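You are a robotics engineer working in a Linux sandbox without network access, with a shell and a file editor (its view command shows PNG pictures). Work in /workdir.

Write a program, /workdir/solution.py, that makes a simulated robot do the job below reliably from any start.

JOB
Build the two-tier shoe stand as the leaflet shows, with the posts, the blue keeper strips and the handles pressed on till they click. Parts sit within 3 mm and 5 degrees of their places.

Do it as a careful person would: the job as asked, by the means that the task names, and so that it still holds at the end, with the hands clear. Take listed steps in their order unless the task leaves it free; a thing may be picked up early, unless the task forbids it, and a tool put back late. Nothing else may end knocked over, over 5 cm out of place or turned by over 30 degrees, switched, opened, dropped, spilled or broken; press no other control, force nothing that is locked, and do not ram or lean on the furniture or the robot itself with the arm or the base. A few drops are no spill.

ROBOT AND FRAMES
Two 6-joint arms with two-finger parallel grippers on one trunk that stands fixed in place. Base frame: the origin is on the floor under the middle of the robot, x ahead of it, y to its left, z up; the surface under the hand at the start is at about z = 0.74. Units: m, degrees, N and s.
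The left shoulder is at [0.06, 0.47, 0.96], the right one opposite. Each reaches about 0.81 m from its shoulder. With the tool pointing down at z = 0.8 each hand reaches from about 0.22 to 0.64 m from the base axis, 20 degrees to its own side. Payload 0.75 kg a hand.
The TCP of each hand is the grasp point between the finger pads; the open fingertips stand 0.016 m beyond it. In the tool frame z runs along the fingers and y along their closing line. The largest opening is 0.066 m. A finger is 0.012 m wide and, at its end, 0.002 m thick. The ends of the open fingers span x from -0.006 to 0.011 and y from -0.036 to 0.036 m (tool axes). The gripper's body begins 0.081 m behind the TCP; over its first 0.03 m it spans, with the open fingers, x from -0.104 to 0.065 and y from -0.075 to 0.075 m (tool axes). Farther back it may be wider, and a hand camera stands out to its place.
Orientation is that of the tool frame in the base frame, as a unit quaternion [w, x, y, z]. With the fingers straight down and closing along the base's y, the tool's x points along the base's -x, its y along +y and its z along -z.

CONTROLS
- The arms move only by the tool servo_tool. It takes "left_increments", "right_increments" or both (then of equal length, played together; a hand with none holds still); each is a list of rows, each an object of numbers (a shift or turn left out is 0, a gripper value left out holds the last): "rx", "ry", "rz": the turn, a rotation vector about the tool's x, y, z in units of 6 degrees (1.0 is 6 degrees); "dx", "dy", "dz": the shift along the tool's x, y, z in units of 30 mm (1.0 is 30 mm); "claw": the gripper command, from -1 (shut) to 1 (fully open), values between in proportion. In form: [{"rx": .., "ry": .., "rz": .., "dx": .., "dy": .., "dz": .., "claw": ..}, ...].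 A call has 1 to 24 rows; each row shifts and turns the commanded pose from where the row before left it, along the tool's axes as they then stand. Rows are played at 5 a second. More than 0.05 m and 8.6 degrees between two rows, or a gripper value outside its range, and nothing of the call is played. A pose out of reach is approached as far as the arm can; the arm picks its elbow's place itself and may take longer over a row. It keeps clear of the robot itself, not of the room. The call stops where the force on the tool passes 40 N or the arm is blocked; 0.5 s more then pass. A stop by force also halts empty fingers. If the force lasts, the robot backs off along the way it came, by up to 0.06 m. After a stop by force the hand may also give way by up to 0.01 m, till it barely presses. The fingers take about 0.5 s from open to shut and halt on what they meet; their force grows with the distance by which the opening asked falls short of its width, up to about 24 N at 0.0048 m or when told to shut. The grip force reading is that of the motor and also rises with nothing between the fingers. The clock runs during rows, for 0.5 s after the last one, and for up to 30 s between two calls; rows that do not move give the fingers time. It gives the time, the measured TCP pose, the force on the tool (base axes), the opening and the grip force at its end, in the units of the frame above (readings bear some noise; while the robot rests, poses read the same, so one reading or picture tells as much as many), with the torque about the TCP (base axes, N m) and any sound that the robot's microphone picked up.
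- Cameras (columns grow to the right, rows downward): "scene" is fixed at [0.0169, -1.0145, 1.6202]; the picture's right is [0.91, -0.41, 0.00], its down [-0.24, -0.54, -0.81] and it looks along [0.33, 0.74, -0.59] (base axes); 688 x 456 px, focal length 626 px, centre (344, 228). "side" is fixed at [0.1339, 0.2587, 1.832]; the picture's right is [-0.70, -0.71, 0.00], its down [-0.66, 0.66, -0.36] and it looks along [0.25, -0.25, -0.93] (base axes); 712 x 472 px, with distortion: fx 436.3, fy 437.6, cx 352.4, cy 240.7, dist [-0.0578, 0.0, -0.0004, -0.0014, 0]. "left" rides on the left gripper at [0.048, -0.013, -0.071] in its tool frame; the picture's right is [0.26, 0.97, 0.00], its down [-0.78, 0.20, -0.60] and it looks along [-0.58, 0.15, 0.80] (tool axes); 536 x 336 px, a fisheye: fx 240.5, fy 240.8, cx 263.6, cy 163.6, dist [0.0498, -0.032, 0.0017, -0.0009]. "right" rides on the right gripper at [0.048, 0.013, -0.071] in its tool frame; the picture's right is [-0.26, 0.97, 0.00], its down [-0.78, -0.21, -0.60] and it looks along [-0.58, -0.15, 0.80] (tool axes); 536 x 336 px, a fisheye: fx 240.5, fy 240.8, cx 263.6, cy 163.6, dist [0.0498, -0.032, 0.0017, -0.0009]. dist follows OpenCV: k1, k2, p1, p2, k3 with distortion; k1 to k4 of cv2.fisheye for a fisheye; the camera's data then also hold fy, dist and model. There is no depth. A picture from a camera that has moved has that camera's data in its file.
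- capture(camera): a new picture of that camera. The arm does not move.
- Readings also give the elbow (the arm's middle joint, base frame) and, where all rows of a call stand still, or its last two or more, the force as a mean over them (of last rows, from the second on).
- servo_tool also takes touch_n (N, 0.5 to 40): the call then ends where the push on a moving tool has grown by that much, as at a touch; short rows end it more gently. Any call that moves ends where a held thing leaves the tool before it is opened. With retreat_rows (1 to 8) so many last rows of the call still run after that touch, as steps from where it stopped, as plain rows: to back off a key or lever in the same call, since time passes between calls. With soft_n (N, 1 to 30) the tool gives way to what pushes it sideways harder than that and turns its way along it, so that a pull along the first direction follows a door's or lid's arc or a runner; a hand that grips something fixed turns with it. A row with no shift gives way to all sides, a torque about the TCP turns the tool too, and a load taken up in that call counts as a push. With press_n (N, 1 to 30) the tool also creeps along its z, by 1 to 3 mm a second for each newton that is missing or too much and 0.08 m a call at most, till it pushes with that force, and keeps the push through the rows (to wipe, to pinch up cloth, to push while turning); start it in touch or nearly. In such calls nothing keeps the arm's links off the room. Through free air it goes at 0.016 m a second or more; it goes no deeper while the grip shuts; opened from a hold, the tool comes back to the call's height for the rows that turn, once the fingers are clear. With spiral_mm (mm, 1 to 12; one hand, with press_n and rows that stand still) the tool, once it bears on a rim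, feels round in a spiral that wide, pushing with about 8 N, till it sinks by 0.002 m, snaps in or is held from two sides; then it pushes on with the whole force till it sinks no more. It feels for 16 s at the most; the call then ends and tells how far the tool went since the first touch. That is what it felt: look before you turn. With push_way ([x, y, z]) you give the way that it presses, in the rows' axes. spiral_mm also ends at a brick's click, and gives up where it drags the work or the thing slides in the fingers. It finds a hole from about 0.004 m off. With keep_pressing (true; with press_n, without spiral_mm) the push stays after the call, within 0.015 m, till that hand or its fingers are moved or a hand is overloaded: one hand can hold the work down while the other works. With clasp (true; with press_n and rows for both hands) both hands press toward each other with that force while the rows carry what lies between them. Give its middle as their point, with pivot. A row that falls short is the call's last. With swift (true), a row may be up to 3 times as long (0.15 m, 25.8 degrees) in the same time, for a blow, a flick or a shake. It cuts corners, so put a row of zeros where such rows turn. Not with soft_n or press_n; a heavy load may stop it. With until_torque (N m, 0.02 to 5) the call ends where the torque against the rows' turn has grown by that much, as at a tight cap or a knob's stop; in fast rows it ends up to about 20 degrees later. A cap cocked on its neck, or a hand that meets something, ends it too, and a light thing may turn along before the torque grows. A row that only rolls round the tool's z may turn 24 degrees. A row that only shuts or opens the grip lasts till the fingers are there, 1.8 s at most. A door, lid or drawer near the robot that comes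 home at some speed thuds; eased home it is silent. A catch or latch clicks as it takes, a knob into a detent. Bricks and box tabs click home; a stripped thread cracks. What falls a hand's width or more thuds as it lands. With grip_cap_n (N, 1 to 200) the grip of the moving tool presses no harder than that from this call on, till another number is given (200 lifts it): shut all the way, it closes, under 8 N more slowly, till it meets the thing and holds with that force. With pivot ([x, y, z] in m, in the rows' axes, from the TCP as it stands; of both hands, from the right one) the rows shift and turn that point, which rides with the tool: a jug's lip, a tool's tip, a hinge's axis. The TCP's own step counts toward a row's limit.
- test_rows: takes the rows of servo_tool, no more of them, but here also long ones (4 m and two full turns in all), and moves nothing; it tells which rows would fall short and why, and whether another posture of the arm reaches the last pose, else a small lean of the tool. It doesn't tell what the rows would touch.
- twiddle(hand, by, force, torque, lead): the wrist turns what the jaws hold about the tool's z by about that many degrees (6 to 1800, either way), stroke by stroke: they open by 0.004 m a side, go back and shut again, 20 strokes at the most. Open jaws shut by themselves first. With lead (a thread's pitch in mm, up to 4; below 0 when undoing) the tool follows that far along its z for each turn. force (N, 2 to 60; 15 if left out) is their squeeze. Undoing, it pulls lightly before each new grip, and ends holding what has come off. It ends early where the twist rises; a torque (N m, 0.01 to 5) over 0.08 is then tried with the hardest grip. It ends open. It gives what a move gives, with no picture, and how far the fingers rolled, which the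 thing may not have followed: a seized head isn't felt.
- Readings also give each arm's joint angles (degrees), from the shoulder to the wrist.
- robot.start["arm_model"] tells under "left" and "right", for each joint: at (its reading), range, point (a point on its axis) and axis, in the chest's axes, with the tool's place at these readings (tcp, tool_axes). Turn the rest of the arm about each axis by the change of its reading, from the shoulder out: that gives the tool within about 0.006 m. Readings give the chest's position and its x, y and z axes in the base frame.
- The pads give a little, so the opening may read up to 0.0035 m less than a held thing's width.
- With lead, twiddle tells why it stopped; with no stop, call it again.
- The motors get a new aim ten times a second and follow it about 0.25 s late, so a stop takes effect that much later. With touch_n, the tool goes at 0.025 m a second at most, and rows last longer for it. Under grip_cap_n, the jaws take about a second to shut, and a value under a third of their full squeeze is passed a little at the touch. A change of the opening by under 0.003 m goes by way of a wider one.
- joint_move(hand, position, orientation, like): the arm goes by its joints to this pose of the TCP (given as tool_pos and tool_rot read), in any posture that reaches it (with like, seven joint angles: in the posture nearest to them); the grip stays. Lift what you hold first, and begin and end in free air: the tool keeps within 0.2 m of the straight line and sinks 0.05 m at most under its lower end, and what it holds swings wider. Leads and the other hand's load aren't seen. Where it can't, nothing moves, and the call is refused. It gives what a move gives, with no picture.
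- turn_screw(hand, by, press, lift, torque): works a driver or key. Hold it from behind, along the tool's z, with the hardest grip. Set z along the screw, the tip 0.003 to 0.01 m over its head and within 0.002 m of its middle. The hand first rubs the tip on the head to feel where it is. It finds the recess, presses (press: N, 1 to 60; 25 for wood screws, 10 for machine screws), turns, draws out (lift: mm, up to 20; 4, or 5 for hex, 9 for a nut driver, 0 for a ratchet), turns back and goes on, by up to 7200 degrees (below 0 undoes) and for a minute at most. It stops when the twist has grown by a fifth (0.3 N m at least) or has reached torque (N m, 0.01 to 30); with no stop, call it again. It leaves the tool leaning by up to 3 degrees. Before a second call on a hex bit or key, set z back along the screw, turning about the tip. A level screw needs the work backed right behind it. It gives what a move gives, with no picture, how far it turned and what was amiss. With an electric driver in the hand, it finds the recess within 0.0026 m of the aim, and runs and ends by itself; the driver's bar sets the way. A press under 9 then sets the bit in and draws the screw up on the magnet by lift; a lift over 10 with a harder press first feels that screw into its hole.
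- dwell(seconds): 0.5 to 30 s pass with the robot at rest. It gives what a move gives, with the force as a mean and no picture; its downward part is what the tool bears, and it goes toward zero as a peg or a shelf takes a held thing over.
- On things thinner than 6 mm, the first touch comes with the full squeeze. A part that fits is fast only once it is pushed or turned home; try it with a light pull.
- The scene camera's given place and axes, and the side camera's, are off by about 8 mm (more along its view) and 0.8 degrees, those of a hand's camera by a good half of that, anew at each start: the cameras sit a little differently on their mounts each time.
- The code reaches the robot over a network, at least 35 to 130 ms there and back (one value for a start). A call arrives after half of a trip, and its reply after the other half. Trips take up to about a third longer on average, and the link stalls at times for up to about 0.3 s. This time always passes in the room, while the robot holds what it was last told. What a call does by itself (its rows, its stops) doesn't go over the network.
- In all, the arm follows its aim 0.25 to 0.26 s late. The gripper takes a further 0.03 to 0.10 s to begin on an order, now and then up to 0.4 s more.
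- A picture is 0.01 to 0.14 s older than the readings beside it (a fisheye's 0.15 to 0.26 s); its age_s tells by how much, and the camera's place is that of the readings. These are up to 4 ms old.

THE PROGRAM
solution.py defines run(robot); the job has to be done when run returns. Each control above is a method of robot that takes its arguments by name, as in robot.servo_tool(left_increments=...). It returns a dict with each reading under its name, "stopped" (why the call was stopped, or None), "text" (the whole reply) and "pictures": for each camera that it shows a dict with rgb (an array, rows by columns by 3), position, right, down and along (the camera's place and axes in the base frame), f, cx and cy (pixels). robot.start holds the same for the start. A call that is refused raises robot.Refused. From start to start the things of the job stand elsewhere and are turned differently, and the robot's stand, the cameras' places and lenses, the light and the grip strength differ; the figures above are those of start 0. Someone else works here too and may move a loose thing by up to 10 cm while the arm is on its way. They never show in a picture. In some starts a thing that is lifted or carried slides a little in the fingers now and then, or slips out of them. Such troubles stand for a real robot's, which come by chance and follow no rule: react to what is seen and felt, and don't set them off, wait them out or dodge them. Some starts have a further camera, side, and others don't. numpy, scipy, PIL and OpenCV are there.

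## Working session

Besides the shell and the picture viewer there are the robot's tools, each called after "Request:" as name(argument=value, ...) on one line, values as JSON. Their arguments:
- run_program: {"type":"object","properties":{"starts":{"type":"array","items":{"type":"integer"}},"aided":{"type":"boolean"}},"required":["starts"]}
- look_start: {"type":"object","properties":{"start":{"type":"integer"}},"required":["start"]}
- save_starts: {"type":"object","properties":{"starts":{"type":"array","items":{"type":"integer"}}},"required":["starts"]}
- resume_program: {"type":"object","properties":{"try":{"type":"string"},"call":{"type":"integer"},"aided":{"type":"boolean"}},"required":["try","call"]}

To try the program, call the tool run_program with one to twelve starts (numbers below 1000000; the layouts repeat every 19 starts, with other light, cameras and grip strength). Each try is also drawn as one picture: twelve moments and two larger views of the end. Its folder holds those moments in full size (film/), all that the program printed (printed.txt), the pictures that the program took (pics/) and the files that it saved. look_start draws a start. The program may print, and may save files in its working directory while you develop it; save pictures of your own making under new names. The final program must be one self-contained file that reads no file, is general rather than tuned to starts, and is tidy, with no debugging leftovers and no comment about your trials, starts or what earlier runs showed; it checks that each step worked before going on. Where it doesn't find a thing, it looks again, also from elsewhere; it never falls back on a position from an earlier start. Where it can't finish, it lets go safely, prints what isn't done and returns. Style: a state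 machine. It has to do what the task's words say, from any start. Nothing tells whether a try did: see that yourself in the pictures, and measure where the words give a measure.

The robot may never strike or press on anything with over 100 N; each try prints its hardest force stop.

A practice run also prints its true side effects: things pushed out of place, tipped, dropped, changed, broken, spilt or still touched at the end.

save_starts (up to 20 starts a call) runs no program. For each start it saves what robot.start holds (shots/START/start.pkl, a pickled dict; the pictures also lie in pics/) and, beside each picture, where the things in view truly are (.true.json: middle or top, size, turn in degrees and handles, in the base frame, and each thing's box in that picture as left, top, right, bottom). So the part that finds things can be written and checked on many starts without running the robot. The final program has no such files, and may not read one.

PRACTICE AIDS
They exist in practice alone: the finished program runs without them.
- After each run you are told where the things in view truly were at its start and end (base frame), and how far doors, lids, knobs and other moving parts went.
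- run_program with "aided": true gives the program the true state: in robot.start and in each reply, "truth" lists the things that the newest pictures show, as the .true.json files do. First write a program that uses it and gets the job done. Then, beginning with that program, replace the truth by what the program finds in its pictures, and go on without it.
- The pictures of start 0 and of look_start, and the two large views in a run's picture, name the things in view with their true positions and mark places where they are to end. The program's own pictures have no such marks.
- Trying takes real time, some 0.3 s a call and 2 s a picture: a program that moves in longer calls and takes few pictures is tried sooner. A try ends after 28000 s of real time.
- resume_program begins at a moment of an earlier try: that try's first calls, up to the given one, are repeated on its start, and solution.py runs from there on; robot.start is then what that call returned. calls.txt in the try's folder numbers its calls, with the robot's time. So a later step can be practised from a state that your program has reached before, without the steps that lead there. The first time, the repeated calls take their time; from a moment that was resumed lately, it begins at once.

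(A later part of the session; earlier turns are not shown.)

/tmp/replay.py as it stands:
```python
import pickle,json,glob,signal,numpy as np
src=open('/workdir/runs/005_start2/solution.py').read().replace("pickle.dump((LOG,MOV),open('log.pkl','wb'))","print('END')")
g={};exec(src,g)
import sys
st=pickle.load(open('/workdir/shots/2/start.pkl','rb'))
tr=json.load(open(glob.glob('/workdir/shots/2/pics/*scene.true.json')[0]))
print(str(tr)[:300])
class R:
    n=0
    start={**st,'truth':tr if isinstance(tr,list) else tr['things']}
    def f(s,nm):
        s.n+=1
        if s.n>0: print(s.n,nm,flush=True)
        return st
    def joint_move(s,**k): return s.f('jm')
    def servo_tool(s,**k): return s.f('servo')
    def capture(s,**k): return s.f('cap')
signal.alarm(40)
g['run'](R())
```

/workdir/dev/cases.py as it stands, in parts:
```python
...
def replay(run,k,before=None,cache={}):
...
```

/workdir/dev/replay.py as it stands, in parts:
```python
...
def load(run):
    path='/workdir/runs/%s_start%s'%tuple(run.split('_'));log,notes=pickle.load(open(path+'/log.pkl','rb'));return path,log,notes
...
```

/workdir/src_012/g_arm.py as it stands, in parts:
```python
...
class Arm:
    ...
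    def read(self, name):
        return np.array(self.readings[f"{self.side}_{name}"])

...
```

Request:
run_program(starts=[82,78,84,85,86,87,88,89,90,91,92,94])

```text
start 82: the program ran to its end; ended at 1157 s after 634 calls; force stops 0; side effects: none; picture: runs/012_start82/film.png
truly, at the start (base frame, m): stand base frame middle [0.571, 0.15, 0.759], turned -81.0 degrees; steel rod middle [0.494, 0.588, 0.757], turned -2.0 degrees; steel rod middle [0.493, 0.557, 0.757], turned -2.0 degrees; steel rod middle [0.492, 0.526, 0.757], turned -2.0 degrees; steel rod middle [0.491, 0.495, 0.757], turned -2.0 degrees; steel rod middle [0.49, 0.464, 0.757], turned -2.0 degrees; steel rod middle [0.489, 0.433, 0.757], turned -2.0 degrees; steel rod middle [0.489, 0.402, 0.757], turned -2.0 degrees; steel rod middle [0.488, 0.371, 0.757], turned -2.0 degrees; notched side bar middle [0.571, -0.078, 0.754], turned -90.0 degrees; notched side bar middle [0.641, -0.149, 0.754], turned -94.0 degrees; corner post middle [0.386, -0.075, 0.838], turned 89.0 degrees; corner post middle [0.384, -0.13, 0.838], turned 89.0 degrees; corner post middle [0.383, -0.185, 0.838], turned 89.0 degrees; corner post middle [0.382, -0.24, 0.838], turned 89.0 degrees; arched handle middle [0.598, -0.221, 0.789], turned -91.0 degrees
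truly, at the end (base frame, m): stand base frame middle [0.571, 0.15, 0.759], turned -81.0 degrees; steel rod middle [0.517, 0.141, 0.765], turned 99.0 degrees; steel rod middle [0.625, 0.159, 0.911], turned 99.0 degrees; steel rod middle [0.589, 0.153, 0.911], turned -81.0 degrees; steel rod middle [0.553, 0.147, 0.911], turned 99.0 degrees; steel rod middle [0.517, 0.142, 0.911], turned 99.0 degrees; steel rod middle [0.553, 0.147, 0.765], turned 99.0 degrees; steel rod middle [0.588, 0.154, 0.765], turned 99.0 degrees; steel rod middle [0.624, 0.159, 0.765], turned 99.0 degrees; notched side bar middle [0.546, 0.303, 0.91], turned 99.0 degrees; notched side bar middle [0.595, -0.003, 0.91], turned -81.0 degrees; corner post middle [0.635, 0.317, 0.85], turned 137.0 degrees; corner post middle [0.684, 0.011, 0.85], turned 138.0 degrees; corner post middle [0.457, 0.289, 0.85], turned -2.0 degrees; corner post middle [0.506, -0.017, 0.85], turned -122.0 degrees; arched handle middle [0.595, -0.003, 0.972], turned -81.0 degrees
The shoe stand is built.
real 2137 s, cpu 198 s

start 78: the program ran to its end; ended at 1121 s after 594 calls; force stops 0; side effects: none; picture: runs/012_start78/film.png
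truly, at the start (base frame, m): stand base frame middle [0.486, 0.052, 0.759], turned -90.0 degrees; steel rod middle [0.499, 0.482, 0.757], turned -4.0 degrees; steel rod middle [0.497, 0.451, 0.757], turned -4.0 degrees; steel rod middle [0.494, 0.42, 0.757], turned -4.0 degrees; steel rod middle [0.492, 0.39, 0.757], turned -4.0 degrees; steel rod middle [0.49, 0.359, 0.757], turned -4.0 degrees; steel rod middle [0.487, 0.328, 0.757], turned -4.0 degrees; steel rod middle [0.485, 0.297, 0.757], turned -4.0 degrees; steel rod middle [0.482, 0.266, 0.757], turned -4.0 degrees; notched side bar middle [0.521, -0.423, 0.754], turned 86.0 degrees; notched side bar middle [0.545, -0.209, 0.754], turned 82.0 degrees; corner post middle [0.308, -0.15, 0.838], turned 95.0 degrees; corner post middle [0.313, -0.205, 0.838], turned 95.0 degrees; corner post middle [0.317, -0.259, 0.838], turned 95.0 degrees; corner post middle [0.322, -0.314, 0.838], turned 95.0 degrees; arched handle middle [0.524, -0.288, 0.789], turned -93.0 degrees
truly, at the end (base frame, m): stand base frame middle [0.485, 0.052, 0.759], turned -90.0 degrees; steel rod middle [0.431, 0.053, 0.765], turned -90.0 degrees; steel rod middle [0.504, 0.051, 0.911], turned -90.0 degrees; steel rod middle [0.467, 0.052, 0.911], turned 90.0 degrees; steel rod middle [0.431, 0.052, 0.911], turned 90.0 degrees; steel rod middle [0.54, 0.052, 0.911], turned 90.0 degrees; steel rod middle [0.467, 0.051, 0.765], turned 90.0 degrees; steel rod middle [0.503, 0.052, 0.765], turned 90.0 degrees; steel rod middle [0.54, 0.051, 0.765], turned -90.0 degrees; notched side bar middle [0.485, -0.103, 0.91], turned -90.0 degrees; notched side bar middle [0.486, 0.207, 0.91], turned 90.0 degrees; corner post middle [0.576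, 0.207, 0.85], turned 117.0 degrees; corner post middle [0.575, -0.104, 0.85], turned -146.0 degrees; corner post middle [0.395, -0.103, 0.85], turned 174.0 degrees; corner post middle [0.396, 0.207, 0.85], turned 34.0 degrees; arched handle middle [0.486, 0.207, 0.972], turned 90.0 degrees
The shoe stand is built.
real 2050 s, cpu 183 s

start 84: the program ran to its end; ended at 1125 s after 604 calls; force stops 0; side effects: none; picture: runs/012_start84/film.png
truly, at the start (base frame, m): stand base frame middle [0.488, -0.007, 0.759], turned -90.0 degrees; steel rod middle [0.457, 0.444, 0.757], turned 6.0 degrees; steel rod middle [0.46, 0.413, 0.757], turned 6.0 degrees; steel rod middle [0.463, 0.382, 0.757], turned 6.0 degrees; steel rod middle [0.466, 0.351, 0.757], turned 6.0 degrees; steel rod middle [0.469, 0.32, 0.757], turned 6.0 degrees; steel rod middle [0.472, 0.289, 0.757], turned 6.0 degrees; steel rod middle [0.475, 0.259, 0.757], turned 6.0 degrees; steel rod middle [0.478, 0.228, 0.757], turned 6.0 degrees; notched side bar middle [0.522, -0.232, 0.754], turned -89.0 degrees; notched side bar middle [0.523, -0.306, 0.754], turned -89.0 degrees; corner post middle [0.306, -0.258, 0.838], turned 87.0 degrees; corner post middle [0.303, -0.313, 0.838], turned 87.0 degrees; corner post middle [0.3, -0.368, 0.838], turned 87.0 degrees; corner post middle [0.297, -0.423, 0.838], turned 87.0 degrees; arched handle middle [0.542, -0.375, 0.789], turned -90.0 degrees
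truly, at the end (base frame, m): stand base frame middle [0.487, -0.007, 0.759], turned -90.0 degrees; steel rod middle [0.47, -0.007, 0.765], turned 90.0 degrees; steel rod middle [0.541, -0.007, 0.911], turned 90.0 degrees; steel rod middle [0.505, -0.006, 0.911], turned 90.0 degrees; steel rod middle [0.469, -0.008, 0.911], turned 90.0 degrees; steel rod middle [0.434, -0.008, 0.911], turned 90.0 degrees; steel rod middle [0.433, -0.006, 0.765], turned 90.0 degrees; steel rod middle [0.506, -0.007, 0.765], turned 90.0 degrees; steel rod middle [0.542, -0.006, 0.765], turned -90.0 degrees; notched side bar middle [0.487, 0.148, 0.91], turned 90.0 degrees; notched side bar middle [0.488, -0.162, 0.91], turned -90.0 degrees; corner post middle [0.577, 0.149, 0.85], turned 167.0 degrees; corner post middle [0.398, -0.162, 0.85], turned 146.0 degrees; corner post middle [0.397, 0.148, 0.85], turned -14.0 degrees; corner post middle [0.578, -0.161, 0.85], turned 7.0 degrees; arched handle middle [0.487, 0.148, 0.972], turned 90.0 degrees
The shoe stand is built.
real 2018 s, cpu 176 s

start 85: the program ran to its end; ended at 1240 s after 659 calls; force stops 0; side effects: none; picture: runs/012_start85/film.png
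truly, at the start (base frame, m): stand base frame middle [0.595, 0.162, 0.759], turned -92.0 degrees; steel rod middle [0.494, 0.588, 0.757], turned -4.0 degrees; steel rod middle [0.492, 0.557, 0.757], turned -4.0 degrees; steel rod middle [0.49, 0.526, 0.757], turned -4.0 degrees; steel rod middle [0.488, 0.495, 0.757], turned -4.0 degrees; steel rod middle [0.486, 0.464, 0.757], turned -4.0 degrees; steel rod middle [0.484, 0.433, 0.757], turned -4.0 degrees; steel rod middle [0.482, 0.402, 0.757], turned -4.0 degrees; steel rod middle [0.48, 0.371, 0.757], turned -4.0 degrees; notched side bar middle [0.564, -0.057, 0.754], turned -91.0 degrees; notched side bar middle [0.598, -0.121, 0.754], turned 95.0 degrees; corner post middle [0.387, -0.064, 0.838], turned 77.0 degrees; corner post middle [0.375, -0.118, 0.838], turned 77.0 degrees; corner post middle [0.362, -0.171, 0.838], turned 77.0 degrees; corner post middle [0.349, -0.225, 0.838], turned 77.0 degrees; arched handle middle [0.649, -0.182, 0.789], turned -83.0 degrees
truly, at the end (base frame, m): stand base frame middle [0.596, 0.163, 0.759], turned -91.0 degrees; steel rod middle [0.541, 0.164, 0.765], turned 89.0 degrees; steel rod middle [0.614, 0.161, 0.911], turned 89.0 degrees; steel rod middle [0.577, 0.162, 0.911], turned 89.0 degrees; steel rod middle [0.541, 0.164, 0.911], turned 89.0 degrees; steel rod middle [0.65, 0.161, 0.911], turned -91.0 degrees; steel rod middle [0.577, 0.164, 0.765], turned 89.0 degrees; steel rod middle [0.614, 0.163, 0.765], turned 89.0 degrees; steel rod middle [0.65, 0.161, 0.765], turned 89.0 degrees; notched side bar middle [0.599, 0.318, 0.91], turned 89.0 degrees; notched side bar middle [0.592, 0.008, 0.91], turned -91.0 degrees; corner post middle [0.69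, 0.315, 0.85], turned 115.0 degrees; corner post middle [0.682, 0.005, 0.85], turned 150.0 degrees; corner post middle [0.51, 0.32, 0.85], turned 15.0 degrees; corner post middle [0.502, 0.01, 0.85], turned -143.0 degrees; arched handle middle [0.592, 0.008, 0.972], turned -91.0 degrees
Setback: the upper rod 3 does not sit fast in its place
The shoe stand is built.
real 2238 s, cpu 195 s

start 86: the program ran to its end; ended at 1277 s after 670 calls; force stops 1, the hardest at 40 N; side effects: none; picture: runs/012_start86/film.png
truly, at the start (base frame, m): stand base frame middle [0.63, 0.104, 0.759], turned -97.0 degrees; steel rod middle [0.53, 0.546, 0.757], turned -1.0 degrees; steel rod middle [0.529, 0.515, 0.757], turned -1.0 degrees; steel rod middle [0.529, 0.484, 0.757], turned -1.0 degrees; steel rod middle [0.529, 0.453, 0.757], turned -1.0 degrees; steel rod middle [0.529, 0.422, 0.757], turned -1.0 degrees; steel rod middle [0.528, 0.391, 0.757], turned -1.0 degrees; steel rod middle [0.528, 0.36, 0.757], turned -1.0 degrees; steel rod middle [0.528, 0.329, 0.757], turned -1.0 degrees; notched side bar middle [0.639, -0.108, 0.754], turned -92.0 degrees; notched side bar middle [0.63, -0.187, 0.754], turned -90.0 degrees; corner post middle [0.431, -0.154, 0.838], turned 78.0 degrees; corner post middle [0.42, -0.208, 0.838], turned 78.0 degrees; corner post middle [0.409, -0.262, 0.838], turned 78.0 degrees; corner post middle [0.397, -0.315, 0.838], turned 78.0 degrees; arched handle middle [0.608, -0.253, 0.789], turned -80.0 degrees
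truly, at the end (base frame, m): stand base frame middle [0.632, 0.103, 0.759], turned -97.0 degrees; steel rod middle [0.578, 0.111, 0.765], turned 83.0 degrees; steel rod middle [0.685, 0.096, 0.911], turned 83.0 degrees; steel rod middle [0.65, 0.1, 0.911], turned 83.0 degrees; steel rod middle [0.578, 0.11, 0.911], turned 83.0 degrees; steel rod middle [0.614, 0.105, 0.911], turned 83.0 degrees; steel rod middle [0.614, 0.106, 0.765], turned 83.0 degrees; steel rod middle [0.65, 0.102, 0.765], turned 83.0 degrees; steel rod middle [0.686, 0.096, 0.765], turned -97.0 degrees; notched side bar middle [0.651, 0.257, 0.91], turned 83.0 degrees; notched side bar middle [0.613, -0.05, 0.91], turned -97.0 degrees; corner post middle [0.741, 0.246, 0.85], turned 131.0 degrees; corner post middle [0.562, 0.268, 0.85], turned -171.0 degrees; corner post middle [0.524, -0.04, 0.85], turned -28.0 degrees; corner post middle [0.702, -0.062, 0.85], turned -8.0 degrees; arched handle middle [0.613, -0.05, 0.972], turned -97.0 degrees
Setback: the left hand did not get hold of the keeper strip
Setback: the right arm was stopped in row 2 (right hand): the force on the tool passed its limit at 40 N (the readings are from after the stop); the commanded pose is now the measured one
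The shoe stand is built.
real 2286 s, cpu 208 s

start 87: the program ran to its end; ended at 1151 s after 627 calls; force stops 0; side effects: none; picture: runs/012_start87/film.png
truly, at the start (base frame, m): stand base frame middle [0.553, 0.008, 0.759], turned -84.0 degrees; steel rod middle [0.475, 0.442, 0.757], turned 3.0 degrees; steel rod middle [0.477, 0.411, 0.757], turned 3.0 degrees; steel rod middle [0.478, 0.38, 0.757], turned 3.0 degrees; steel rod middle [0.48, 0.349, 0.757], turned 3.0 degrees; steel rod middle [0.482, 0.318, 0.757], turned 3.0 degrees; steel rod middle [0.483, 0.287, 0.757], turned 3.0 degrees; steel rod middle [0.485, 0.256, 0.757], turned 3.0 degrees; steel rod middle [0.487, 0.226, 0.757], turned 3.0 degrees; notched side bar middle [0.549, -0.218, 0.754], turned -79.0 degrees; notched side bar middle [0.591, -0.3, 0.754], turned -93.0 degrees; corner post middle [0.365, -0.206, 0.838], turned 96.0 degrees; corner post middle [0.371, -0.261, 0.838], turned 96.0 degrees; corner post middle [0.376, -0.316, 0.838], turned 96.0 degrees; corner post middle [0.381, -0.37, 0.838], turned 96.0 degrees; arched handle middle [0.673, -0.359, 0.789], turned -87.0 degrees
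truly, at the end (base frame, m): stand base frame middle [0.554, 0.007, 0.759], turned -84.0 degrees; steel rod middle [0.5, 0.0, 0.765], turned 96.0 degrees; steel rod middle [0.607, 0.012, 0.911], turned 96.0 degrees; steel rod middle [0.572, 0.009, 0.911], turned -83.0 degrees; steel rod middle [0.5, 0.002, 0.911], turned 96.0 degrees; steel rod middle [0.536, 0.005, 0.911], turned 96.0 degrees; steel rod middle [0.536, 0.004, 0.765], turned -84.0 degrees; steel rod middle [0.572, 0.008, 0.765], turned 96.0 degrees; steel rod middle [0.608, 0.012, 0.765], turned -84.0 degrees; notched side bar middle [0.537, 0.161, 0.91], turned 96.0 degrees; notched side bar middle [0.571, -0.147, 0.91], turned -84.0 degrees; corner post middle [0.626, 0.171, 0.85], turned -159.0 degrees; corner post middle [0.447, 0.151, 0.85], turned -95.0 degrees; corner post middle [0.481, -0.157, 0.85], turned -18.0 degrees; corner post middle [0.66, -0.137, 0.85], turned -18.0 degrees; arched handle middle [0.571, -0.147, 0.972], turned -84.0 degrees
Setback: the right hand did not get hold of the keeper strip
The shoe stand is built.
real 2089 s, cpu 194 s

start 88: the program ran to its end; ended at 1092 s after 606 calls; force stops 0; side effects: none; picture: runs/012_start88/film.png
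truly, at the start (base frame, m): stand base frame middle [0.543, 0.027, 0.759], turned -90.0 degrees; steel rod middle [0.438, 0.495, 0.757], turned 2.0 degrees; steel rod middle [0.439, 0.464, 0.757], turned 2.0 degrees; steel rod middle [0.44, 0.433, 0.757], turned 2.0 degrees; steel rod middle [0.441, 0.402, 0.757], turned 2.0 degrees; steel rod middle [0.442, 0.371, 0.757], turned 2.0 degrees; steel rod middle [0.443, 0.34, 0.757], turned 2.0 degrees; steel rod middle [0.444, 0.309, 0.757], turned 2.0 degrees; steel rod middle [0.445, 0.278, 0.757], turned 2.0 degrees; notched side bar middle [0.519, -0.185, 0.754], turned -89.0 degrees; notched side bar middle [0.484, -0.253, 0.754], turned -89.0 degrees; corner post middle [0.313, -0.189, 0.838], turned 94.0 degrees; corner post middle [0.317, -0.244, 0.838], turned 94.0 degrees; corner post middle [0.321, -0.298, 0.838], turned 94.0 degrees; corner post middle [0.325, -0.353, 0.838], turned 94.0 degrees; arched handle middle [0.542, -0.315, 0.789], turned -97.0 degrees
truly, at the end (base frame, m): stand base frame middle [0.542, 0.026, 0.759], turned -90.0 degrees; steel rod middle [0.523, 0.027, 0.765], turned 90.0 degrees; steel rod middle [0.487, 0.027, 0.765], turned 90.0 degrees; steel rod middle [0.596, 0.026, 0.911], turned 90.0 degrees; steel rod middle [0.559, 0.026, 0.911], turned 90.0 degrees; steel rod middle [0.488, 0.025, 0.911], turned 90.0 degrees; steel rod middle [0.524, 0.027, 0.911], turned 90.0 degrees; steel rod middle [0.56, 0.026, 0.765], turned 90.0 degrees; steel rod middle [0.596, 0.026, 0.765], turned 90.0 degrees; notched side bar middle [0.54, 0.181, 0.91], turned 90.0 degrees; notched side bar middle [0.543, -0.129, 0.91], turned -90.0 degrees; corner post middle [0.631, 0.181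, 0.85], turned 151.0 degrees; corner post middle [0.453, -0.13, 0.85], turned -106.0 degrees; corner post middle [0.451, 0.18, 0.85], turned 10.0 degrees; corner post middle [0.633, -0.129, 0.85], turned -25.0 degrees; arched handle middle [0.543, -0.129, 0.972], turned -90.0 degrees
The shoe stand is built.
real 2040 s, cpu 181 s

start 89: the program ran to its end; ended at 1220 s after 664 calls; force stops 0; side effects: none; picture: runs/012_start89/film.png
truly, at the start (base frame, m): stand base frame middle [0.522, -0.067, 0.759], turned -95.0 degrees; steel rod middle [0.449, 0.375, 0.757], turned 4.0 degrees; steel rod middle [0.452, 0.344, 0.757], turned 4.0 degrees; steel rod middle [0.454, 0.313, 0.757], turned 4.0 degrees; steel rod middle [0.456, 0.282, 0.757], turned 4.0 degrees; steel rod middle [0.458, 0.251, 0.757], turned 4.0 degrees; steel rod middle [0.46, 0.221, 0.757], turned 4.0 degrees; steel rod middle [0.462, 0.19, 0.757], turned 4.0 degrees; steel rod middle [0.464, 0.159, 0.757], turned 4.0 degrees; notched side bar middle [0.515, -0.285, 0.754], turned -88.0 degrees; notched side bar middle [0.545, -0.339, 0.754], turned -87.0 degrees; corner post middle [0.33, -0.281, 0.838], turned 81.0 degrees; corner post middle [0.322, -0.336, 0.838], turned 81.0 degrees; corner post middle [0.314, -0.39, 0.838], turned 81.0 degrees; corner post middle [0.305, -0.445, 0.838], turned 81.0 degrees; arched handle middle [0.532, -0.406, 0.789], turned -96.0 degrees
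truly, at the end (base frame, m): stand base frame middle [0.522, -0.067, 0.759], turned -96.0 degrees; steel rod middle [0.468, -0.062, 0.765], turned 84.0 degrees; steel rod middle [0.539, -0.07, 0.911], turned 85.0 degrees; steel rod middle [0.504, -0.065, 0.911], turned 85.0 degrees; steel rod middle [0.468, -0.062, 0.911], turned 85.0 degrees; steel rod middle [0.575, -0.072, 0.911], turned 85.0 degrees; steel rod middle [0.504, -0.064, 0.765], turned -96.0 degrees; steel rod middle [0.54, -0.068, 0.765], turned -96.0 degrees; steel rod middle [0.575, -0.073, 0.765], turned -96.0 degrees; notched side bar middle [0.536, 0.087, 0.91], turned 85.0 degrees; notched side bar middle [0.507, -0.222, 0.91], turned -96.0 degrees; corner post middle [0.626, 0.079, 0.85], turned -81.0 degrees; corner post middle [0.447, 0.096, 0.85], turned -117.0 degrees; corner post middle [0.417, -0.212, 0.85], turned 155.0 degrees; corner post middle [0.596, -0.23, 0.85], turned -85.0 degrees; arched handle middle [0.536, 0.087, 0.972], turned 84.0 degrees
Setback: the right hand did not get hold of the keeper strip
The shoe stand is built.
real 2202 s, cpu 211 s

start 90: the program ran to its end; ended at 1147 s after 606 calls; force stops 0; side effects: none; picture: runs/012_start90/film.png
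truly, at the start (base frame, m): stand base frame middle [0.511, -0.021, 0.759], turned 92.0 degrees; steel rod middle [0.478, 0.415, 0.757], turned -4.0 degrees; steel rod middle [0.476, 0.384, 0.757], turned -4.0 degrees; steel rod middle [0.474, 0.353, 0.757], turned -4.0 degrees; steel rod middle [0.472, 0.322, 0.757], turned -4.0 degrees; steel rod middle [0.47, 0.291, 0.757], turned -4.0 degrees; steel rod middle [0.468, 0.26, 0.757], turned -4.0 degrees; steel rod middle [0.466, 0.229, 0.757], turned -4.0 degrees; steel rod middle [0.464, 0.198, 0.757], turned -4.0 degrees; notched side bar middle [0.534, -0.228, 0.754], turned -88.0 degrees; notched side bar middle [0.482, -0.298, 0.754], turned -83.0 degrees; corner post middle [0.334, -0.254, 0.838], turned 79.0 degrees; corner post middle [0.324, -0.308, 0.838], turned 79.0 degrees; corner post middle [0.313, -0.362, 0.838], turned 79.0 degrees; corner post middle [0.302, -0.416, 0.838], turned 79.0 degrees; arched handle middle [0.523, -0.365, 0.789], turned -98.0 degrees
truly, at the end (base frame, m): stand base frame middle [0.511, -0.022, 0.759], turned 92.0 degrees; steel rod middle [0.457, -0.024, 0.765], turned 92.0 degrees; steel rod middle [0.565, -0.02, 0.911], turned 92.0 degrees; steel rod middle [0.53, -0.022, 0.911], turned 92.0 degrees; steel rod middle [0.457, -0.024, 0.911], turned 92.0 degrees; steel rod middle [0.494, -0.023, 0.911], turned 92.0 degrees; steel rod middle [0.493, -0.022, 0.765], turned 92.0 degrees; steel rod middle [0.529, -0.021, 0.765], turned -88.0 degrees; steel rod middle [0.565, -0.019, 0.765], turned -88.0 degrees; notched side bar middle [0.518, -0.177, 0.91], turned -88.0 degrees; notched side bar middle [0.505, 0.133, 0.91], turned 92.0 degrees; corner post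 middle [0.594, 0.137, 0.85], turned 140.0 degrees; corner post middle [0.428, -0.181, 0.85], turned 28.0 degrees; corner post middle [0.415, 0.129, 0.85], turned -41.0 degrees; corner post middle [0.608, -0.173, 0.85], turned -38.0 degrees; arched handle middle [0.505, 0.133, 0.972], turned 93.0 degrees
The shoe stand is built.
real 2114 s, cpu 191 s

start 91: the program ran to its end; ended at 1157 s after 610 calls; force stops 0; side effects: none; picture: runs/012_start91/film.png
truly, at the start (base frame, m): stand base frame middle [0.553, -0.036, 0.759], turned -89.0 degrees; steel rod middle [0.517, 0.396, 0.757], turned -2.0 degrees; steel rod middle [0.516, 0.365, 0.757], turned -2.0 degrees; steel rod middle [0.515, 0.334, 0.757], turned -2.0 degrees; steel rod middle [0.514, 0.303, 0.757], turned -2.0 degrees; steel rod middle [0.513, 0.272, 0.757], turned -2.0 degrees; steel rod middle [0.512, 0.241, 0.757], turned -2.0 degrees; steel rod middle [0.511, 0.21, 0.757], turned -2.0 degrees; steel rod middle [0.51, 0.179, 0.757], turned -2.0 degrees; notched side bar middle [0.548, -0.261, 0.754], turned -96.0 degrees; notched side bar middle [0.533, -0.344, 0.754], turned -85.0 degrees; corner post middle [0.361, -0.314, 0.838], turned 87.0 degrees; corner post middle [0.358, -0.369, 0.838], turned 87.0 degrees; corner post middle [0.355, -0.424, 0.838], turned 87.0 degrees; corner post middle [0.352, -0.479, 0.838], turned 87.0 degrees; arched handle middle [0.652, -0.423, 0.789], turned -89.0 degrees
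truly, at the end (base frame, m): stand base frame middle [0.554, -0.037, 0.759], turned -90.0 degrees; steel rod middle [0.5, -0.036, 0.765], turned 90.0 degrees; steel rod middle [0.608, -0.038, 0.911], turned -90.0 degrees; steel rod middle [0.536, -0.037, 0.911], turned -90.0 degrees; steel rod middle [0.5, -0.039, 0.911], turned 90.0 degrees; steel rod middle [0.572, -0.037, 0.911], turned -90.0 degrees; steel rod middle [0.537, -0.038, 0.765], turned -90.0 degrees; steel rod middle [0.572, -0.037, 0.765], turned -90.0 degrees; steel rod middle [0.608, -0.036, 0.765], turned -90.0 degrees; notched side bar middle [0.553, 0.118, 0.91], turned 90.0 degrees; notched side bar middle [0.555, -0.192, 0.91], turned -90.0 degrees; corner post middle [0.465, -0.192, 0.85], turned 27.0 degrees; corner post middle [0.463, 0.118, 0.85], turned -53.0 degrees; corner post middle [0.645, -0.191, 0.85], turned -33.0 degrees; corner post middle [0.643, 0.119, 0.85], turned 147.0 degrees; arched handle middle [0.555, -0.192, 0.972], turned -90.0 degrees
The shoe stand is built.
real 2092 s, cpu 177 s

start 92: the program ran to its end; ended at 1152 s after 605 calls; force stops 0; side effects: none; picture: runs/012_start92/film.png
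truly, at the start (base frame, m): stand base frame middle [0.542, -0.024, 0.759], turned -92.0 degrees; steel rod middle [0.514, 0.45, 0.757], turned 3.0 degrees; steel rod middle [0.516, 0.419, 0.757], turned 3.0 degrees; steel rod middle [0.518, 0.388, 0.757], turned 3.0 degrees; steel rod middle [0.519, 0.357, 0.757], turned 3.0 degrees; steel rod middle [0.521, 0.326, 0.757], turned 3.0 degrees; steel rod middle [0.523, 0.295, 0.757], turned 3.0 degrees; steel rod middle [0.524, 0.264, 0.757], turned 3.0 degrees; steel rod middle [0.526, 0.233, 0.757], turned 3.0 degrees; notched side bar middle [0.557, -0.231, 0.754], turned -94.0 degrees; notched side bar middle [0.561, -0.301, 0.754], turned -91.0 degrees; corner post middle [0.379, -0.23, 0.838], turned 90.0 degrees; corner post middle [0.379, -0.285, 0.838], turned 90.0 degrees; corner post middle [0.38, -0.34, 0.838], turned 90.0 degrees; corner post middle [0.38, -0.395, 0.838], turned 90.0 degrees; arched handle middle [0.537, -0.368, 0.789], turned -85.0 degrees
truly, at the end (base frame, m): stand base frame middle [0.542, -0.024, 0.759], turned -92.0 degrees; steel rod middle [0.524, -0.024, 0.765], turned 88.0 degrees; steel rod middle [0.487, -0.023, 0.765], turned 88.0 degrees; steel rod middle [0.596, -0.027, 0.911], turned -92.0 degrees; steel rod middle [0.56, -0.026, 0.911], turned 88.0 degrees; steel rod middle [0.488, -0.023, 0.911], turned -92.0 degrees; steel rod middle [0.524, -0.025, 0.911], turned -92.0 degrees; steel rod middle [0.56, -0.025, 0.765], turned -92.0 degrees; steel rod middle [0.595, -0.027, 0.765], turned -92.0 degrees; notched side bar middle [0.537, -0.179, 0.91], turned -92.0 degrees; notched side bar middle [0.547, 0.131, 0.91], turned 88.0 degrees; corner post middle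 [0.636, 0.128, 0.85], turned 168.0 degrees; corner post middle [0.627, -0.182, 0.85], turned -51.0 degrees; corner post middle [0.447, -0.176, 0.85], turned 48.0 degrees; corner post middle [0.457, 0.134, 0.85], turned 9.0 degrees; arched handle middle [0.547, 0.131, 0.972], turned 88.0 degrees
Setback: the side bar has been moved
The shoe stand is built.
real 2080 s, cpu 204 s

start 94: the program ran to its end; ended at 1147 s after 608 calls; force stops 0; side effects: none; picture: runs/012_start94/film.png
truly, at the start (base frame, m): stand base frame middle [0.534, 0.047, 0.759], turned -88.0 degrees; steel rod middle [0.469, 0.468, 0.757], turned 0.0 degrees; steel rod middle [0.469, 0.437, 0.757], turned 0.0 degrees; steel rod middle [0.47, 0.406, 0.757], turned 0.0 degrees; steel rod middle [0.47, 0.375, 0.757], turned 0.0 degrees; steel rod middle [0.47, 0.344, 0.757], turned 0.0 degrees; steel rod middle [0.47, 0.313, 0.757], turned 0.0 degrees; steel rod middle [0.47, 0.282, 0.757], turned 0.0 degrees; steel rod middle [0.47, 0.251, 0.757], turned 0.0 degrees; notched side bar middle [0.633, -0.17, 0.754], turned -93.0 degrees; notched side bar middle [0.552, -0.238, 0.754], turned -98.0 degrees; corner post middle [0.307, -0.212, 0.838], turned 98.0 degrees; corner post middle [0.315, -0.267, 0.838], turned 98.0 degrees; corner post middle [0.323, -0.321, 0.838], turned 98.0 degrees; corner post middle [0.331, -0.375, 0.838], turned 98.0 degrees; arched handle middle [0.507, -0.306, 0.789], turned -88.0 degrees
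truly, at the end (base frame, m): stand base frame middle [0.534, 0.047, 0.759], turned -88.0 degrees; steel rod middle [0.588, 0.049, 0.911], turned 92.0 degrees; steel rod middle [0.552, 0.048, 0.911], turned 92.0 degrees; steel rod middle [0.515, 0.048, 0.911], turned 92.0 degrees; steel rod middle [0.48, 0.045, 0.911], turned 92.0 degrees; steel rod middle [0.479, 0.046, 0.765], turned 92.0 degrees; steel rod middle [0.516, 0.047, 0.765], turned 92.0 degrees; steel rod middle [0.552, 0.048, 0.765], turned 92.0 degrees; steel rod middle [0.588, 0.048, 0.765], turned 92.0 degrees; notched side bar middle [0.539, -0.108, 0.91], turned -88.0 degrees; notched side bar middle [0.529, 0.202, 0.91], turned 92.0 degrees; corner post middle [0.619, 0.205, 0.85], turned 80.0 degrees; corner post middle [0.449, -0.111, 0.85], turned -101.0 degrees; corner post middle [0.439, 0.199, 0.85], turned 7.0 degrees; corner post middle [0.629, -0.105, 0.85], turned -80.0 degrees; arched handle middle [0.529, 0.202, 0.972], turned 92.0 degrees
The shoe stand is built.
real 2038 s, cpu 180 s
```

```bash
cd /workdir; for s in 85 86 87 89 92; do echo == $s; grep -n "STATE recover" runs/012_start$s/trace.txt; done; cat dev/tr.sh; cat dev/sum.py | head -40
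```

```text
== 85
527: 471  880 STATE recover
== 86
196: 147  275 STATE recover
612: 521  978 STATE recover
== 87
559: 489  888 STATE recover
== 89
583: 525  953 STATE recover
== 92
373: 309  557 STATE recover
# usage: tr.sh run [from call] [to call]
awk -v a=${2:-36} -v b=${3:-99999} '$1>=a && $1<=b' /workdir/runs/$1/trace.txt | grep -vE "stock|STATE (plan|clear_the|onward|press|release)|route|candidate|score|sightings|plan cost|STATE (choose|pick|carry|align|insert)" | sed 's/  */ /g; s/\[ /[/g; s/ \]/]/g' | if [ -z "$V" ]; then sed "s/ | .*//"; else cat; fi | cut -c1-${4:-230}
import sys,re,glob
# per-slot digest: L=lowered height, P=press newtons:height, *=snap, !=pop, ==final offset, R=recover
for p in sorted(glob.glob('/workdir/runs/%s*'%sys.argv[1].replace('_','_start')),key=lambda p:int(p.split('start')[1])):
    out=[];last=None;rel=False
    for l in open(p+'/trace.txt'):
        w=l.split()
        if len(w)<3: continue
        num=lambda s:[float(x) for x in re.findall(r'-?[\d.]+',s)]
        if w[2]=='SLOT' and w[3:]!=last: last=w[3:];out.append(' | '+''.join(x[0] for x in w[3:] if x not in('keeper','side')))
        elif w[2]=='lowered': out.append('L%.0f'%num(l.split('lowered')[1])[2])
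        elif w[2]=='pressed': n=num(l.split('pressed')[1]);out.append('P%.0f:%.0f'%(n[0],n[3]))
        elif w[2]=='heard': out.append(''.join({'snap':'*','pop':'!'}.get(x,'('+x+')') for x in re.findall('[a-z]+',l.split('heard')[1])))
        elif w[2]=='STATE':
            rel=w[3]=='release'
            if w[3] in('recover','hand_over','set_aside'): out.append({'recover':'R@'+w[0],'hand_over':'H','set_aside':'A'}[w[3]])
        elif w[2]=='pegs' and rel:
            n=num(l.split('pegs')[1]);m=max(map(abs,n))
            if m>1.6: out.append('=%.1f'%m)
    print(p.split('/')[-1],' '.join(out))
```

```bash
cd /workdir; sh dev/tr.sh 012_start86 138 175 200; echo ......; sh dev/tr.sh 012_start86 505 545 200; echo ==87; sh dev/tr.sh 012_start87 482 492 200; echo ==89; sh dev/tr.sh 012_start89 518 527 200; echo == 85; V=1 sh dev/tr.sh 012_start85 460 500 260
```

```text
 141 259 obs 16 rod 131:0.90,124:0.85 frame 236:0.87,453:0.88
 141 259 pegs [[-0.5, -1.4, 1.1], [-0.6, -1.4, 0.7]]
 141 259 SLOT lower right keeper strip
 141 259 stages l(60,14 l15^) l(60,14 l15^) r(22,12 l45v) r(22,12 l45v)
 144 270 obs 17 strip 63:1.00
 146 273 reached [-0.3 -0.4 -1.1]
 147 275 width 0 [0.4 -1. -0.6]
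 147 275 STATE recover
 150 279 STATE look_again
 165 306 known 23
 165 306 SLOT lower right keeper strip
 165 306 stages l(39,13 l30^) l(39,13 l30^) r(22,12 l45v) r(22,12 l45v)
 168 328 obs 18 strip 87:1.00
 170 332 reached [0.9 -0.5 -1.7]
 171 333 width 0.0232 [1.2 -0.5 -1.4]
 172 335 STATE hand_over
......
 505 952 obs 67 rod 56:0.61,75:0.75 frame 172:0.98,228:0.87 post 0:0.00,53:1.00 post 0:0.00,0:0.00 post 21:0.81,1:1.00 post 0:0.00,19:1.00 bar 39:0.38,113:0.99 bar 0:0.00,43:0.72
 505 952 pegs [[-0.6, 0.7, 26.7], [1.2, 0.5, 26.4]]
 508 955 obs 68 rod 57:0.61,49:0.53 frame 115:0.98,226:0.88 post 0:0.00,52:0.99 post 0:0.00,0:0.00 post 17:0.57,0:0.00 post 0:0.00,19:1.00 bar 38:0.48,112:0.99 bar 0:0.00,45:0.74
 508 955 pegs [[-1.3, -1.1, 20.2], [0.9, -1.4, 14.2]]
 509 959 lowered [0.4 -1.3 1.6] [2.8 -2.3 4.7]
 510 960 pressed 2 [1. -1.3 -0.3] [-0.1 -0.1 7.9]
 515 965 obs 69 rod 107:0.70,84:0.72 frame 271:0.97,240:0.91 post 25:1.00,53:1.00 post 0:0.00,0:0.00 post 99:0.97,47:1.00 post 0:0.00,19:1.00 bar 126:0.91,118:0.93 bar 0:0.00,42:0.65
 515 965 pegs [[-0.8, 0.3, 0.5], [0.4, 0.1, -1.4]]
 515 965 SLOT upper right keeper strip
 515 965 stages r(40,12 l45v) r(40,12 l45v)
 518 974 obs 70 strip 122:1.00
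 520 978 reached [0.5 -1.9 -0.1]
 521 978 STATE recover
 524 983 STATE look_again
 539 1010 known 23
 539 1010 SLOT upper right keeper strip
 539 1010 stages r(40,12 l45^) r(40,12 l45^)
 542 1019 obs 71 strip 94:0.98
 544 1022 reached [0.7 -1.9 -0.5]
 545 1024 width 0.023 [1. -1.7 -0.5]
==87
 483 877 obs 67 rod 91:0.59,175:0.90 frame 247:0.80,367:0.90 post 31:1.00,65:1.00 post 0:0.00,6:0.75 post 93:0.98,46:0.99 post 0:0.00,16:0.94 bar 124:0.90,127:0.87 bar 0:0.00,144:0.88
 483 877 pegs [[-0.2, 1.4, -0.5], [-0.5, 1.4, 0.2]]
 483 877 SLOT upper right keeper strip
 483 877 stages r(-2,14 l15^) r(-2,14 l15^)
 486 884 obs 68 strip 117:1.00
 488 887 reached [0.9 -0.1 -0.4]
 489 888 width 0 [1.1 0.2 -0.2]
 489 888 STATE recover
 492 893 STATE look_again
==89
 522 948 obs 71 strip 118:1.00
 524 952 reached [1.8 -0.5 0.4]
 525 953 width 0 [2.2 -0.7 0.4]
 525 953 STATE recover
== 85
 460 866 STATE watch
 462 866 obs 61 rod 61:0.59,50:0.39 frame 204:0.97,231:0.70 post 0:0.00,61:0.99 post 0:0.00,51:0.96 post 5:1.00,68:1.00 post 0:0.00,22:0.92 bar 35:0.42,54:0.73 bar 0:0.00,104:0.86 | rod 0.8 -0.8 -2.5 -1.1 -0.0 -0.6 | frame 0.1 -0.4 0.0 0.0 -0.0 -0.0 | post 0.0
 462 866 pegs [[2.6, 0.9, 27.2], [-0.9, 1.1, 33.7]]
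 465 872 obs 62 rod 65:0.62,66:0.53 frame 250:0.97,231:0.69 post 0:0.00,60:0.99 post 0:0.00,49:0.93 post 11:1.00,66:1.00 post 0:0.00,22:0.88 bar 38:0.47,43:0.71 bar 0:0.00,104:0.90 | rod 1.1 -2.0 -2.6 1.4 0.0 0.7 | frame -0.1 -0.3 0.0 0.0 -0.0 0.0 | post -0.0 
 465 872 pegs [[0.2, -1.4, 18.2], [3.2, -1.5, 12.9]]
 466 875 lowered [3. 2.3 -0.7] [5.1 -4.2 6.6]
 471 880 obs 63 rod 122:0.74,72:0.45 frame 312:0.97,240:0.72 post 38:1.00,68:0.98 post 0:0.00,50:0.95 post 95:1.00,65:1.00 post 0:0.00,21:0.84 bar 150:0.96,50:0.68 bar 0:0.00,123:0.86 | rod 1.1 0.6 3.7 0.9 -0.0 -0.4 | frame 0.0 0.6 -0.0 0.0 -0.0 -0.0 | post -0
 471 880 pegs [[2.3, 0.6, 6.3], [0.1, 0.8, 1.4]]
 471 880 STATE recover
 471 880 STATE look_again
 486 905 known 23
 486 905 SLOT upper rod 3
 486 905 stages l(-0,1 l25v) l(-0,1 l21v)
 490 920 obs 64 rod 127:0.81 | rod -0.0 0.0 -0.0 0.1 0.0 -0.1 | view 0.0 -0.0 0.1 -0.0 -0.0 0.0
 492 924 reached [0. -0.2 0.1]
 493 925 width 0.0085 [0.1 -0.1 -0.1]
 496 929 STATE watch
```

```bash
cd /workdir; cat dev/replay.py | head -50; sed -n '484,496p' runs/012_start87/calls.txt | cut -c1-250; ls runs/012_start87/pics | tail -5; ls runs/012_start87/pics | wc -l; grep -n "stock keeper" runs/012_start87/trace.txt | awk '$1' | cut -c1-120 | tail -30
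```

```text
exec(open('/workdir/dev/env.py').read())
def load(run):
    path='/workdir/runs/%s_start%s'%tuple(run.split('_'));log,notes=pickle.load(open(path+'/log.pkl','rb'));return path,log,notes
def picture(path,log,i):
    sd=log[i][1]['camera'];p=dict(log[i][2]['pictures'][sd]);p['rgb']=cv2.imread(sorted([f for f in glob.glob(path+'/pics/*.png') if '/000_' not in f],key=lambda f:int(f.split('/')[-1].split('_')[0]))[sum(l[0]=='capture' for l in log[:i])])[...,::-1];return sd,p
SHAPES={s.name:s for s in RESTS}
def snap_at(notes,i): return [n for n in notes if isinstance(n[0],int) and n[0]<=i][-1]
def model_of(a):
    m=ArmModel(a['model']['shoulder'],a['model']['stated_mount']);vars(m).update(a['model']);return m
def view_at(path,log,snap,i):
    sd,p=picture(path,log,i);a=snap['arms'][sd=='right'];m=model_of(a);m.foot=m.calibrated_foot
    v=View(p,a['colour'],Q(next(l[2] for l in log[i::-1] if sd+'_joint angles' in l[2]),sd));v.T=m.camera(v.joints);return v
class FA(Arm):
    def __init__(s,side,a=None,parts=None):
        s.side=side;s.sign=1 if side=='left' else -1;s.shoulder=np.array([.06,.47*s.sign,.96]);s.model=model_of(a) if a else ArmModel(s.shoulder,pose());s.opening=a['opening'] if a else OPEN
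        s.load=parts[a['load']] if a and a['load'] is not None else None;s.grasp=a and a['grasp']
def reading(log,i): return next(l[2] for l in log[i::-1] if 'left_joint angles' in l[2])
484 882.8 s servo_tool
485 883.5 s joint_move
486 883.6 s capture
487 884.9 s servo_tool
488 887.1 s servo_tool
489 888.3 s servo_tool
490 889.5 s servo_tool
491 891.7 s servo_tool
492 892.9 s servo_tool
493 895.9 s servo_tool
494 896.6 s joint_move
495 896.7 s capture
496 901.7 s servo_tool
668_right.png
675_left.json
675_left.png
676_right.json
676_right.png
352
4:  52   78 stock keeper strip [364. 105. 740.] 540 0.99 551
5:  52   78 stock keeper strip [362. 105. 746.] 262 0.49 134
6:  52   78 stock keeper strip [364. 105. 753.] 540 0.99 466
7:  52   78 stock keeper strip [366. 106. 746.] 247 0.47 120
9:  52   78 stock keeper strip [399. -90. 740.] 551 0.97 491
10:  52   78 stock keeper strip [388. -90. 746.] 274 0.49 137
11:  52   78 stock keeper strip [399. -90. 753.] 551 0.97 425
12:  52   78 stock keeper strip [401. -89. 746.] 274 0.5 139
14:  52   78 stock keeper strip [350. -84. 740.] 509 0.98 474
15:  52   78 stock keeper strip [360. -84. 746.] 256 0.51 131
16:  52   78 stock keeper strip [350. -84. 753.] 509 0.98 413
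17:  52   78 stock keeper strip [348. -84. 746.] 256 0.51 132
19:  52   78 stock keeper strip [408.  85. 740.] 576 0.98 527
20:  52   78 stock keeper strip [418.  85. 746.] 273 0.49 113
21:  52   78 stock keeper strip [408.  85. 753.] 576 0.98 461
22:  52   78 stock keeper strip [406.  85. 746.] 273 0.49 113
567: 507  915 stock keeper strip [363. 105. 740.] 495 0.99 577
568: 507  915 stock keeper strip [349. -85. 740.] 0 0.0 -242
574: 507  915 stock keeper strip [434. -66. 741.] 591 0.99 571
575: 507  915 stock keeper strip [429. -66. 752.] 546 0.9 367
576: 507  915 stock keeper strip [433. -66. 754.] 590 0.99 496
577: 507  915 stock keeper strip [438. -66. 743.] 546 0.9 361
```

```bash
cd /workdir; for s in 86 89; do echo == $s; grep "stock keeper" runs/012_start$s/trace.txt | awk '$NF>380 || $1>60' | cut -c1-120; done; python3 - <<'E'
exec(open('/workdir/dev/replay.py').read())
path,log,notes=load('012_86')
for i in range(518,525):
    l=log[i]; r=l[2]
    print(i,l[0],{k:(len(v) if isinstance(v,list) else v) for k,v in l[1].items()}, [r.get('right_'+k) for k in ('tool_pos','contact_force','grip_width','finger_force')], r.get('stopped'))
E
```

```text
== 86
  52   82 stock keeper strip [450.  -1. 740.] 608 0.95 599
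  52   82 stock keeper strip [450.  -1. 753.] 609 0.95 510
  52   82 stock keeper strip [449. 197. 740.] 588 0.98 605
  52   82 stock keeper strip [449. 197. 753.] 587 0.98 524
  52   82 stock keeper strip [393. 196. 740.] 534 0.99 497
  52   82 stock keeper strip [393. 196. 753.] 534 0.99 424
  52   82 stock keeper strip [387. -24. 740.] 547 0.98 526
  52   82 stock keeper strip [387. -24. 753.] 539 0.98 417
 165  306 stock keeper strip [450.  -2. 740.] 519 0.99 554
 165  306 stock keeper strip [449. 196. 740.] 0 0.0 -236
 165  306 stock keeper strip [392. 196. 740.] 548 0.98 552
 165  306 stock keeper strip [386. -24. 741.] 417 0.99 450
 165  306 stock keeper strip [500. 149. 741.] 627 0.98 631
 165  306 stock keeper strip [495. 148. 752.] 576 0.89 385
 165  306 stock keeper strip [500. 149. 754.] 626 0.98 541
 165  306 stock keeper strip [505. 150. 744.] 578 0.89 373
 539 1010 stock keeper strip [392. 196. 741.] 453 0.99 564
 539 1010 stock keeper strip [386. -23. 741.] 634 0.99 658
== 89
  52   76 stock keeper strip [299.  22. 740.] 529 0.99 547
  52   76 stock keeper strip [299.  23. 753.] 530 0.99 476
  52   76 stock keeper strip [351.  33. 740.] 573 0.99 554
  52   76 stock keeper strip [351.  33. 753.] 573 0.99 473
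  52   76 stock keeper strip [ 285. -132.  740.] 553 0.98 580
  52   76 stock keeper strip [ 285. -132.  753.] 552 0.98 490
  52   76 stock keeper strip [ 358. -132.  740.] 530 0.98 547
  52   76 stock keeper strip [ 358. -132.  753.] 531 0.98 467
 544  986 stock keeper strip [299.  22. 740.] 476 0.99 479
 544  986 stock keeper strip [ 284. -133.  740.] 0 0.0 -218
 544  986 stock keeper strip [ 380. -144.  753.] 553 0.94 439
 544  986 stock keeper strip [ 386. -144.  742.] 475 0.82 272
 544  986 stock keeper strip [ 381. -144.  741.] 550 0.94 518
 544  986 stock keeper strip [ 375. -143.  752.] 497 0.85 305
518 capture {'camera': 'right'} [None, None, None, None] None
519 servo_tool {'right_increments': 3} [[0.369, -0.1094, 0.7918], [-1.5, -1.8, -1.2], 0.038, 0.1] None
520 servo_tool {'right_increments': 8} [[0.3799, -0.0728, 0.7528], [-5.6, -8.7, 8.6], 0.0382, 0.4] None
521 servo_tool {'right_increments': 3} [[0.3784, -0.0708, 0.7528], [1.2, 0.0, 0.8], 0.0315, 0.1] stopped in row 2 (right hand): the force on the tool passed its limit at 40 N (the readings are from after the stop); the commanded pose is now the measured one
522 servo_tool {'right_increments': 3} [[0.3785, -0.0712, 0.7529], [-0.6, -0.8, -5.0], 0.0385, 0.0] None
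523 servo_tool {'right_increments': 8} [[0.3767, -0.1069, 0.8033], [5.7, 5.6, -7.2], 0.0385, 0.0] None
524 servo_tool {'right_increments': 3} [[0.3767, -0.1068, 0.8039], [0.8, 0.0, -4.5], 0.066, 0.1] None
```

```bash
cd /workdir; python3 - <<'E'
exec(open('/workdir/dev/replay.py').read())
path,log,notes=load('012_86')
for i in list(range(516,523))+list(range(541,547)):
    l=log[i]; r=l[2]
    print(i,l[0],{k:(len(v) if isinstance(v,list) else v) for k,v in l[1].items()}, [r.get('right_'+k) for k in ('tool_pos','contact_force','moment','grip_width','finger_force','joint angles')])
print(log[521][1]); print(log[521][2]['text'][:600])
E
ls runs/012_start86/film
```

```text
516 servo_tool {'right_increments': 21} [[0.3705, -0.1101, 0.7928], [1.2, -0.5, 3.4], [-0.07, -0.04, 0.01], 0.066, 0.1, [38.8, 29.6, 0.0, 117.8, 97.1, 25.7, -132.1]]
517 joint_move {'hand': 'right', 'position': 3, 'orientation': 4} [[0.3699, -0.1094, 0.7922], [2.6, 1.1, 1.5], [-0.05, -0.03, 0.0], 0.066, 0.0, [38.9, 29.7, 0.0, 117.9, 97.8, 25.7, -132.7]]
518 capture {'camera': 'right'} [None, None, None, None, None, None]
519 servo_tool {'right_increments': 3} [[0.369, -0.1094, 0.7918], [-1.5, -1.8, -1.2], [0.06, 0.01, -0.05], 0.038, 0.1, [39.0, 29.7, 0.0, 117.9, 97.4, 25.7, -132.1]]
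520 servo_tool {'right_increments': 8} [[0.3799, -0.0728, 0.7528], [-5.6, -8.7, 8.6], [0.11, 0.13, 0.21], 0.0382, 0.4, [42.3, 39.2, 0.0, 109.3, 103.1, 23.8, -135.5]]
521 servo_tool {'right_increments': 3} [[0.3784, -0.0708, 0.7528], [1.2, 0.0, 0.8], [0.02, 0.04, 0.07], 0.0315, 0.1, [42.5, 39.4, 0.0, 109.1, 103.2, 24.1, -135.8]]
522 servo_tool {'right_increments': 3} [[0.3785, -0.0712, 0.7529], [-0.6, -0.8, -5.0], [0.17, 0.08, 0.05], 0.0385, 0.0, [42.5, 39.3, 0.0, 109.1, 102.7, 23.9, -134.6]]
541 joint_move {'hand': 'right', 'position': 3, 'orientation': 4} [[0.3699, -0.1141, 0.7869], [2.7, 0.4, 1.4], [0.07, 0.01, 0.16], 0.066, 0.1, [38.2, 30.3, 0.0, 118.2, 98.3, 26.4, 47.4]]
542 capture {'camera': 'right'} [None, None, None, None, None, None]
543 servo_tool {'right_increments': 3} [[0.3699, -0.1151, 0.7866], [-1.0, -1.3, -0.7], [-0.1, -0.01, -0.14], 0.038, 0.1, [38.1, 30.3, 0.0, 118.2, 97.7, 26.3, 47.9]]
544 servo_tool {'right_increments': 8} [[0.3775, -0.0778, 0.7484], [-5.6, -7.9, 8.0], [0.08, 0.0, 0.12], 0.0377, 0.0, [41.8, 39.6, 0.0, 110.0, 104.0, 24.8, 44.6]]
545 servo_tool {'right_increments': 3} [[0.3778, -0.0775, 0.7484], [-0.8, -1.7, -0.2], [0.23, 0.0, -0.04], 0.023, 20.8, [41.8, 39.6, 0.0, 109.9, 103.6, 24.7, 45.3]]
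546 servo_tool {'right_increments': 7} [[0.3797, -0.0759, 0.7949], [6.1, 4.9, -6.0], [0.09, 0.11, 0.14], 0.023, 21.4, [41.8, 32.5, 0.0, 110.9, 91.4, 23.9, 58.8]]
{'right_increments': [{'dx': -0.19154519159880387, 'dy': -0.08810826194343888, 'dz': -0.23616933163724818, 'rx': 0.03771852500548769, 'ry': -0.10391444527228395, 'rz': -0.01490332508968923, 'claw': -1.0}, {'dx': 3.700743415417189e-15, 'dy': 0.0, 'dz': 3.700743415417189e-15, 'rx': 1.9865566634002084e-16, 'ry': -7.951386703658793e-16, 'rz': -9.553783396647722e-17}, {'dx': 3.700743415417189e-15, 'dy': 0.0, 'dz': 3.700743415417189e-15, 'rx': 1.9865566634002084e-16, 'ry': -7.951386703658793e-16, 'rz': -9.553783396647722e-17}]}
time_s: 978.5
left_tool_pos: [0.5434, 0.1147, 0.9665]
left_tool_rot: [0.15, -0.648, 0.719, -0.2]
left_contact_force: [6.7, -6.7, 3.4]
left_moment: [0.13, 0.17, 0.05]
left_grip_width: 0.0655
left_finger_force: 0.1
left_joint angles: [40.9, 33.7, 0.0, 63.0, -16.3, 58.6, 130.3]
left_elbow: [0.2228, 0.3289, 1.1761]
right_tool_pos: [0.3784, -0.0708, 0.7528]
right_tool_rot: [0.294, -0.609, 0.703, 0.223]
right_contact_force: [1.2, 0.0, 0.8]
right_moment: [0.02, 0.04, 0.07]
right_grip_width: 0.0315
right_finger_force: 0.1
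right_joint angles: [42.5, 39.4, 0.0, 109.1, 103.2, 24.1, -135.8]
right_elbow: [
00_0s.png
01_38s.png
02_70s.png
03_140s.png
04_200s.png
05_284s.png
06_414s.png
07_572s.png
08_799s.png
09_942s.png
10_1107s.png
11_1277s.png
```

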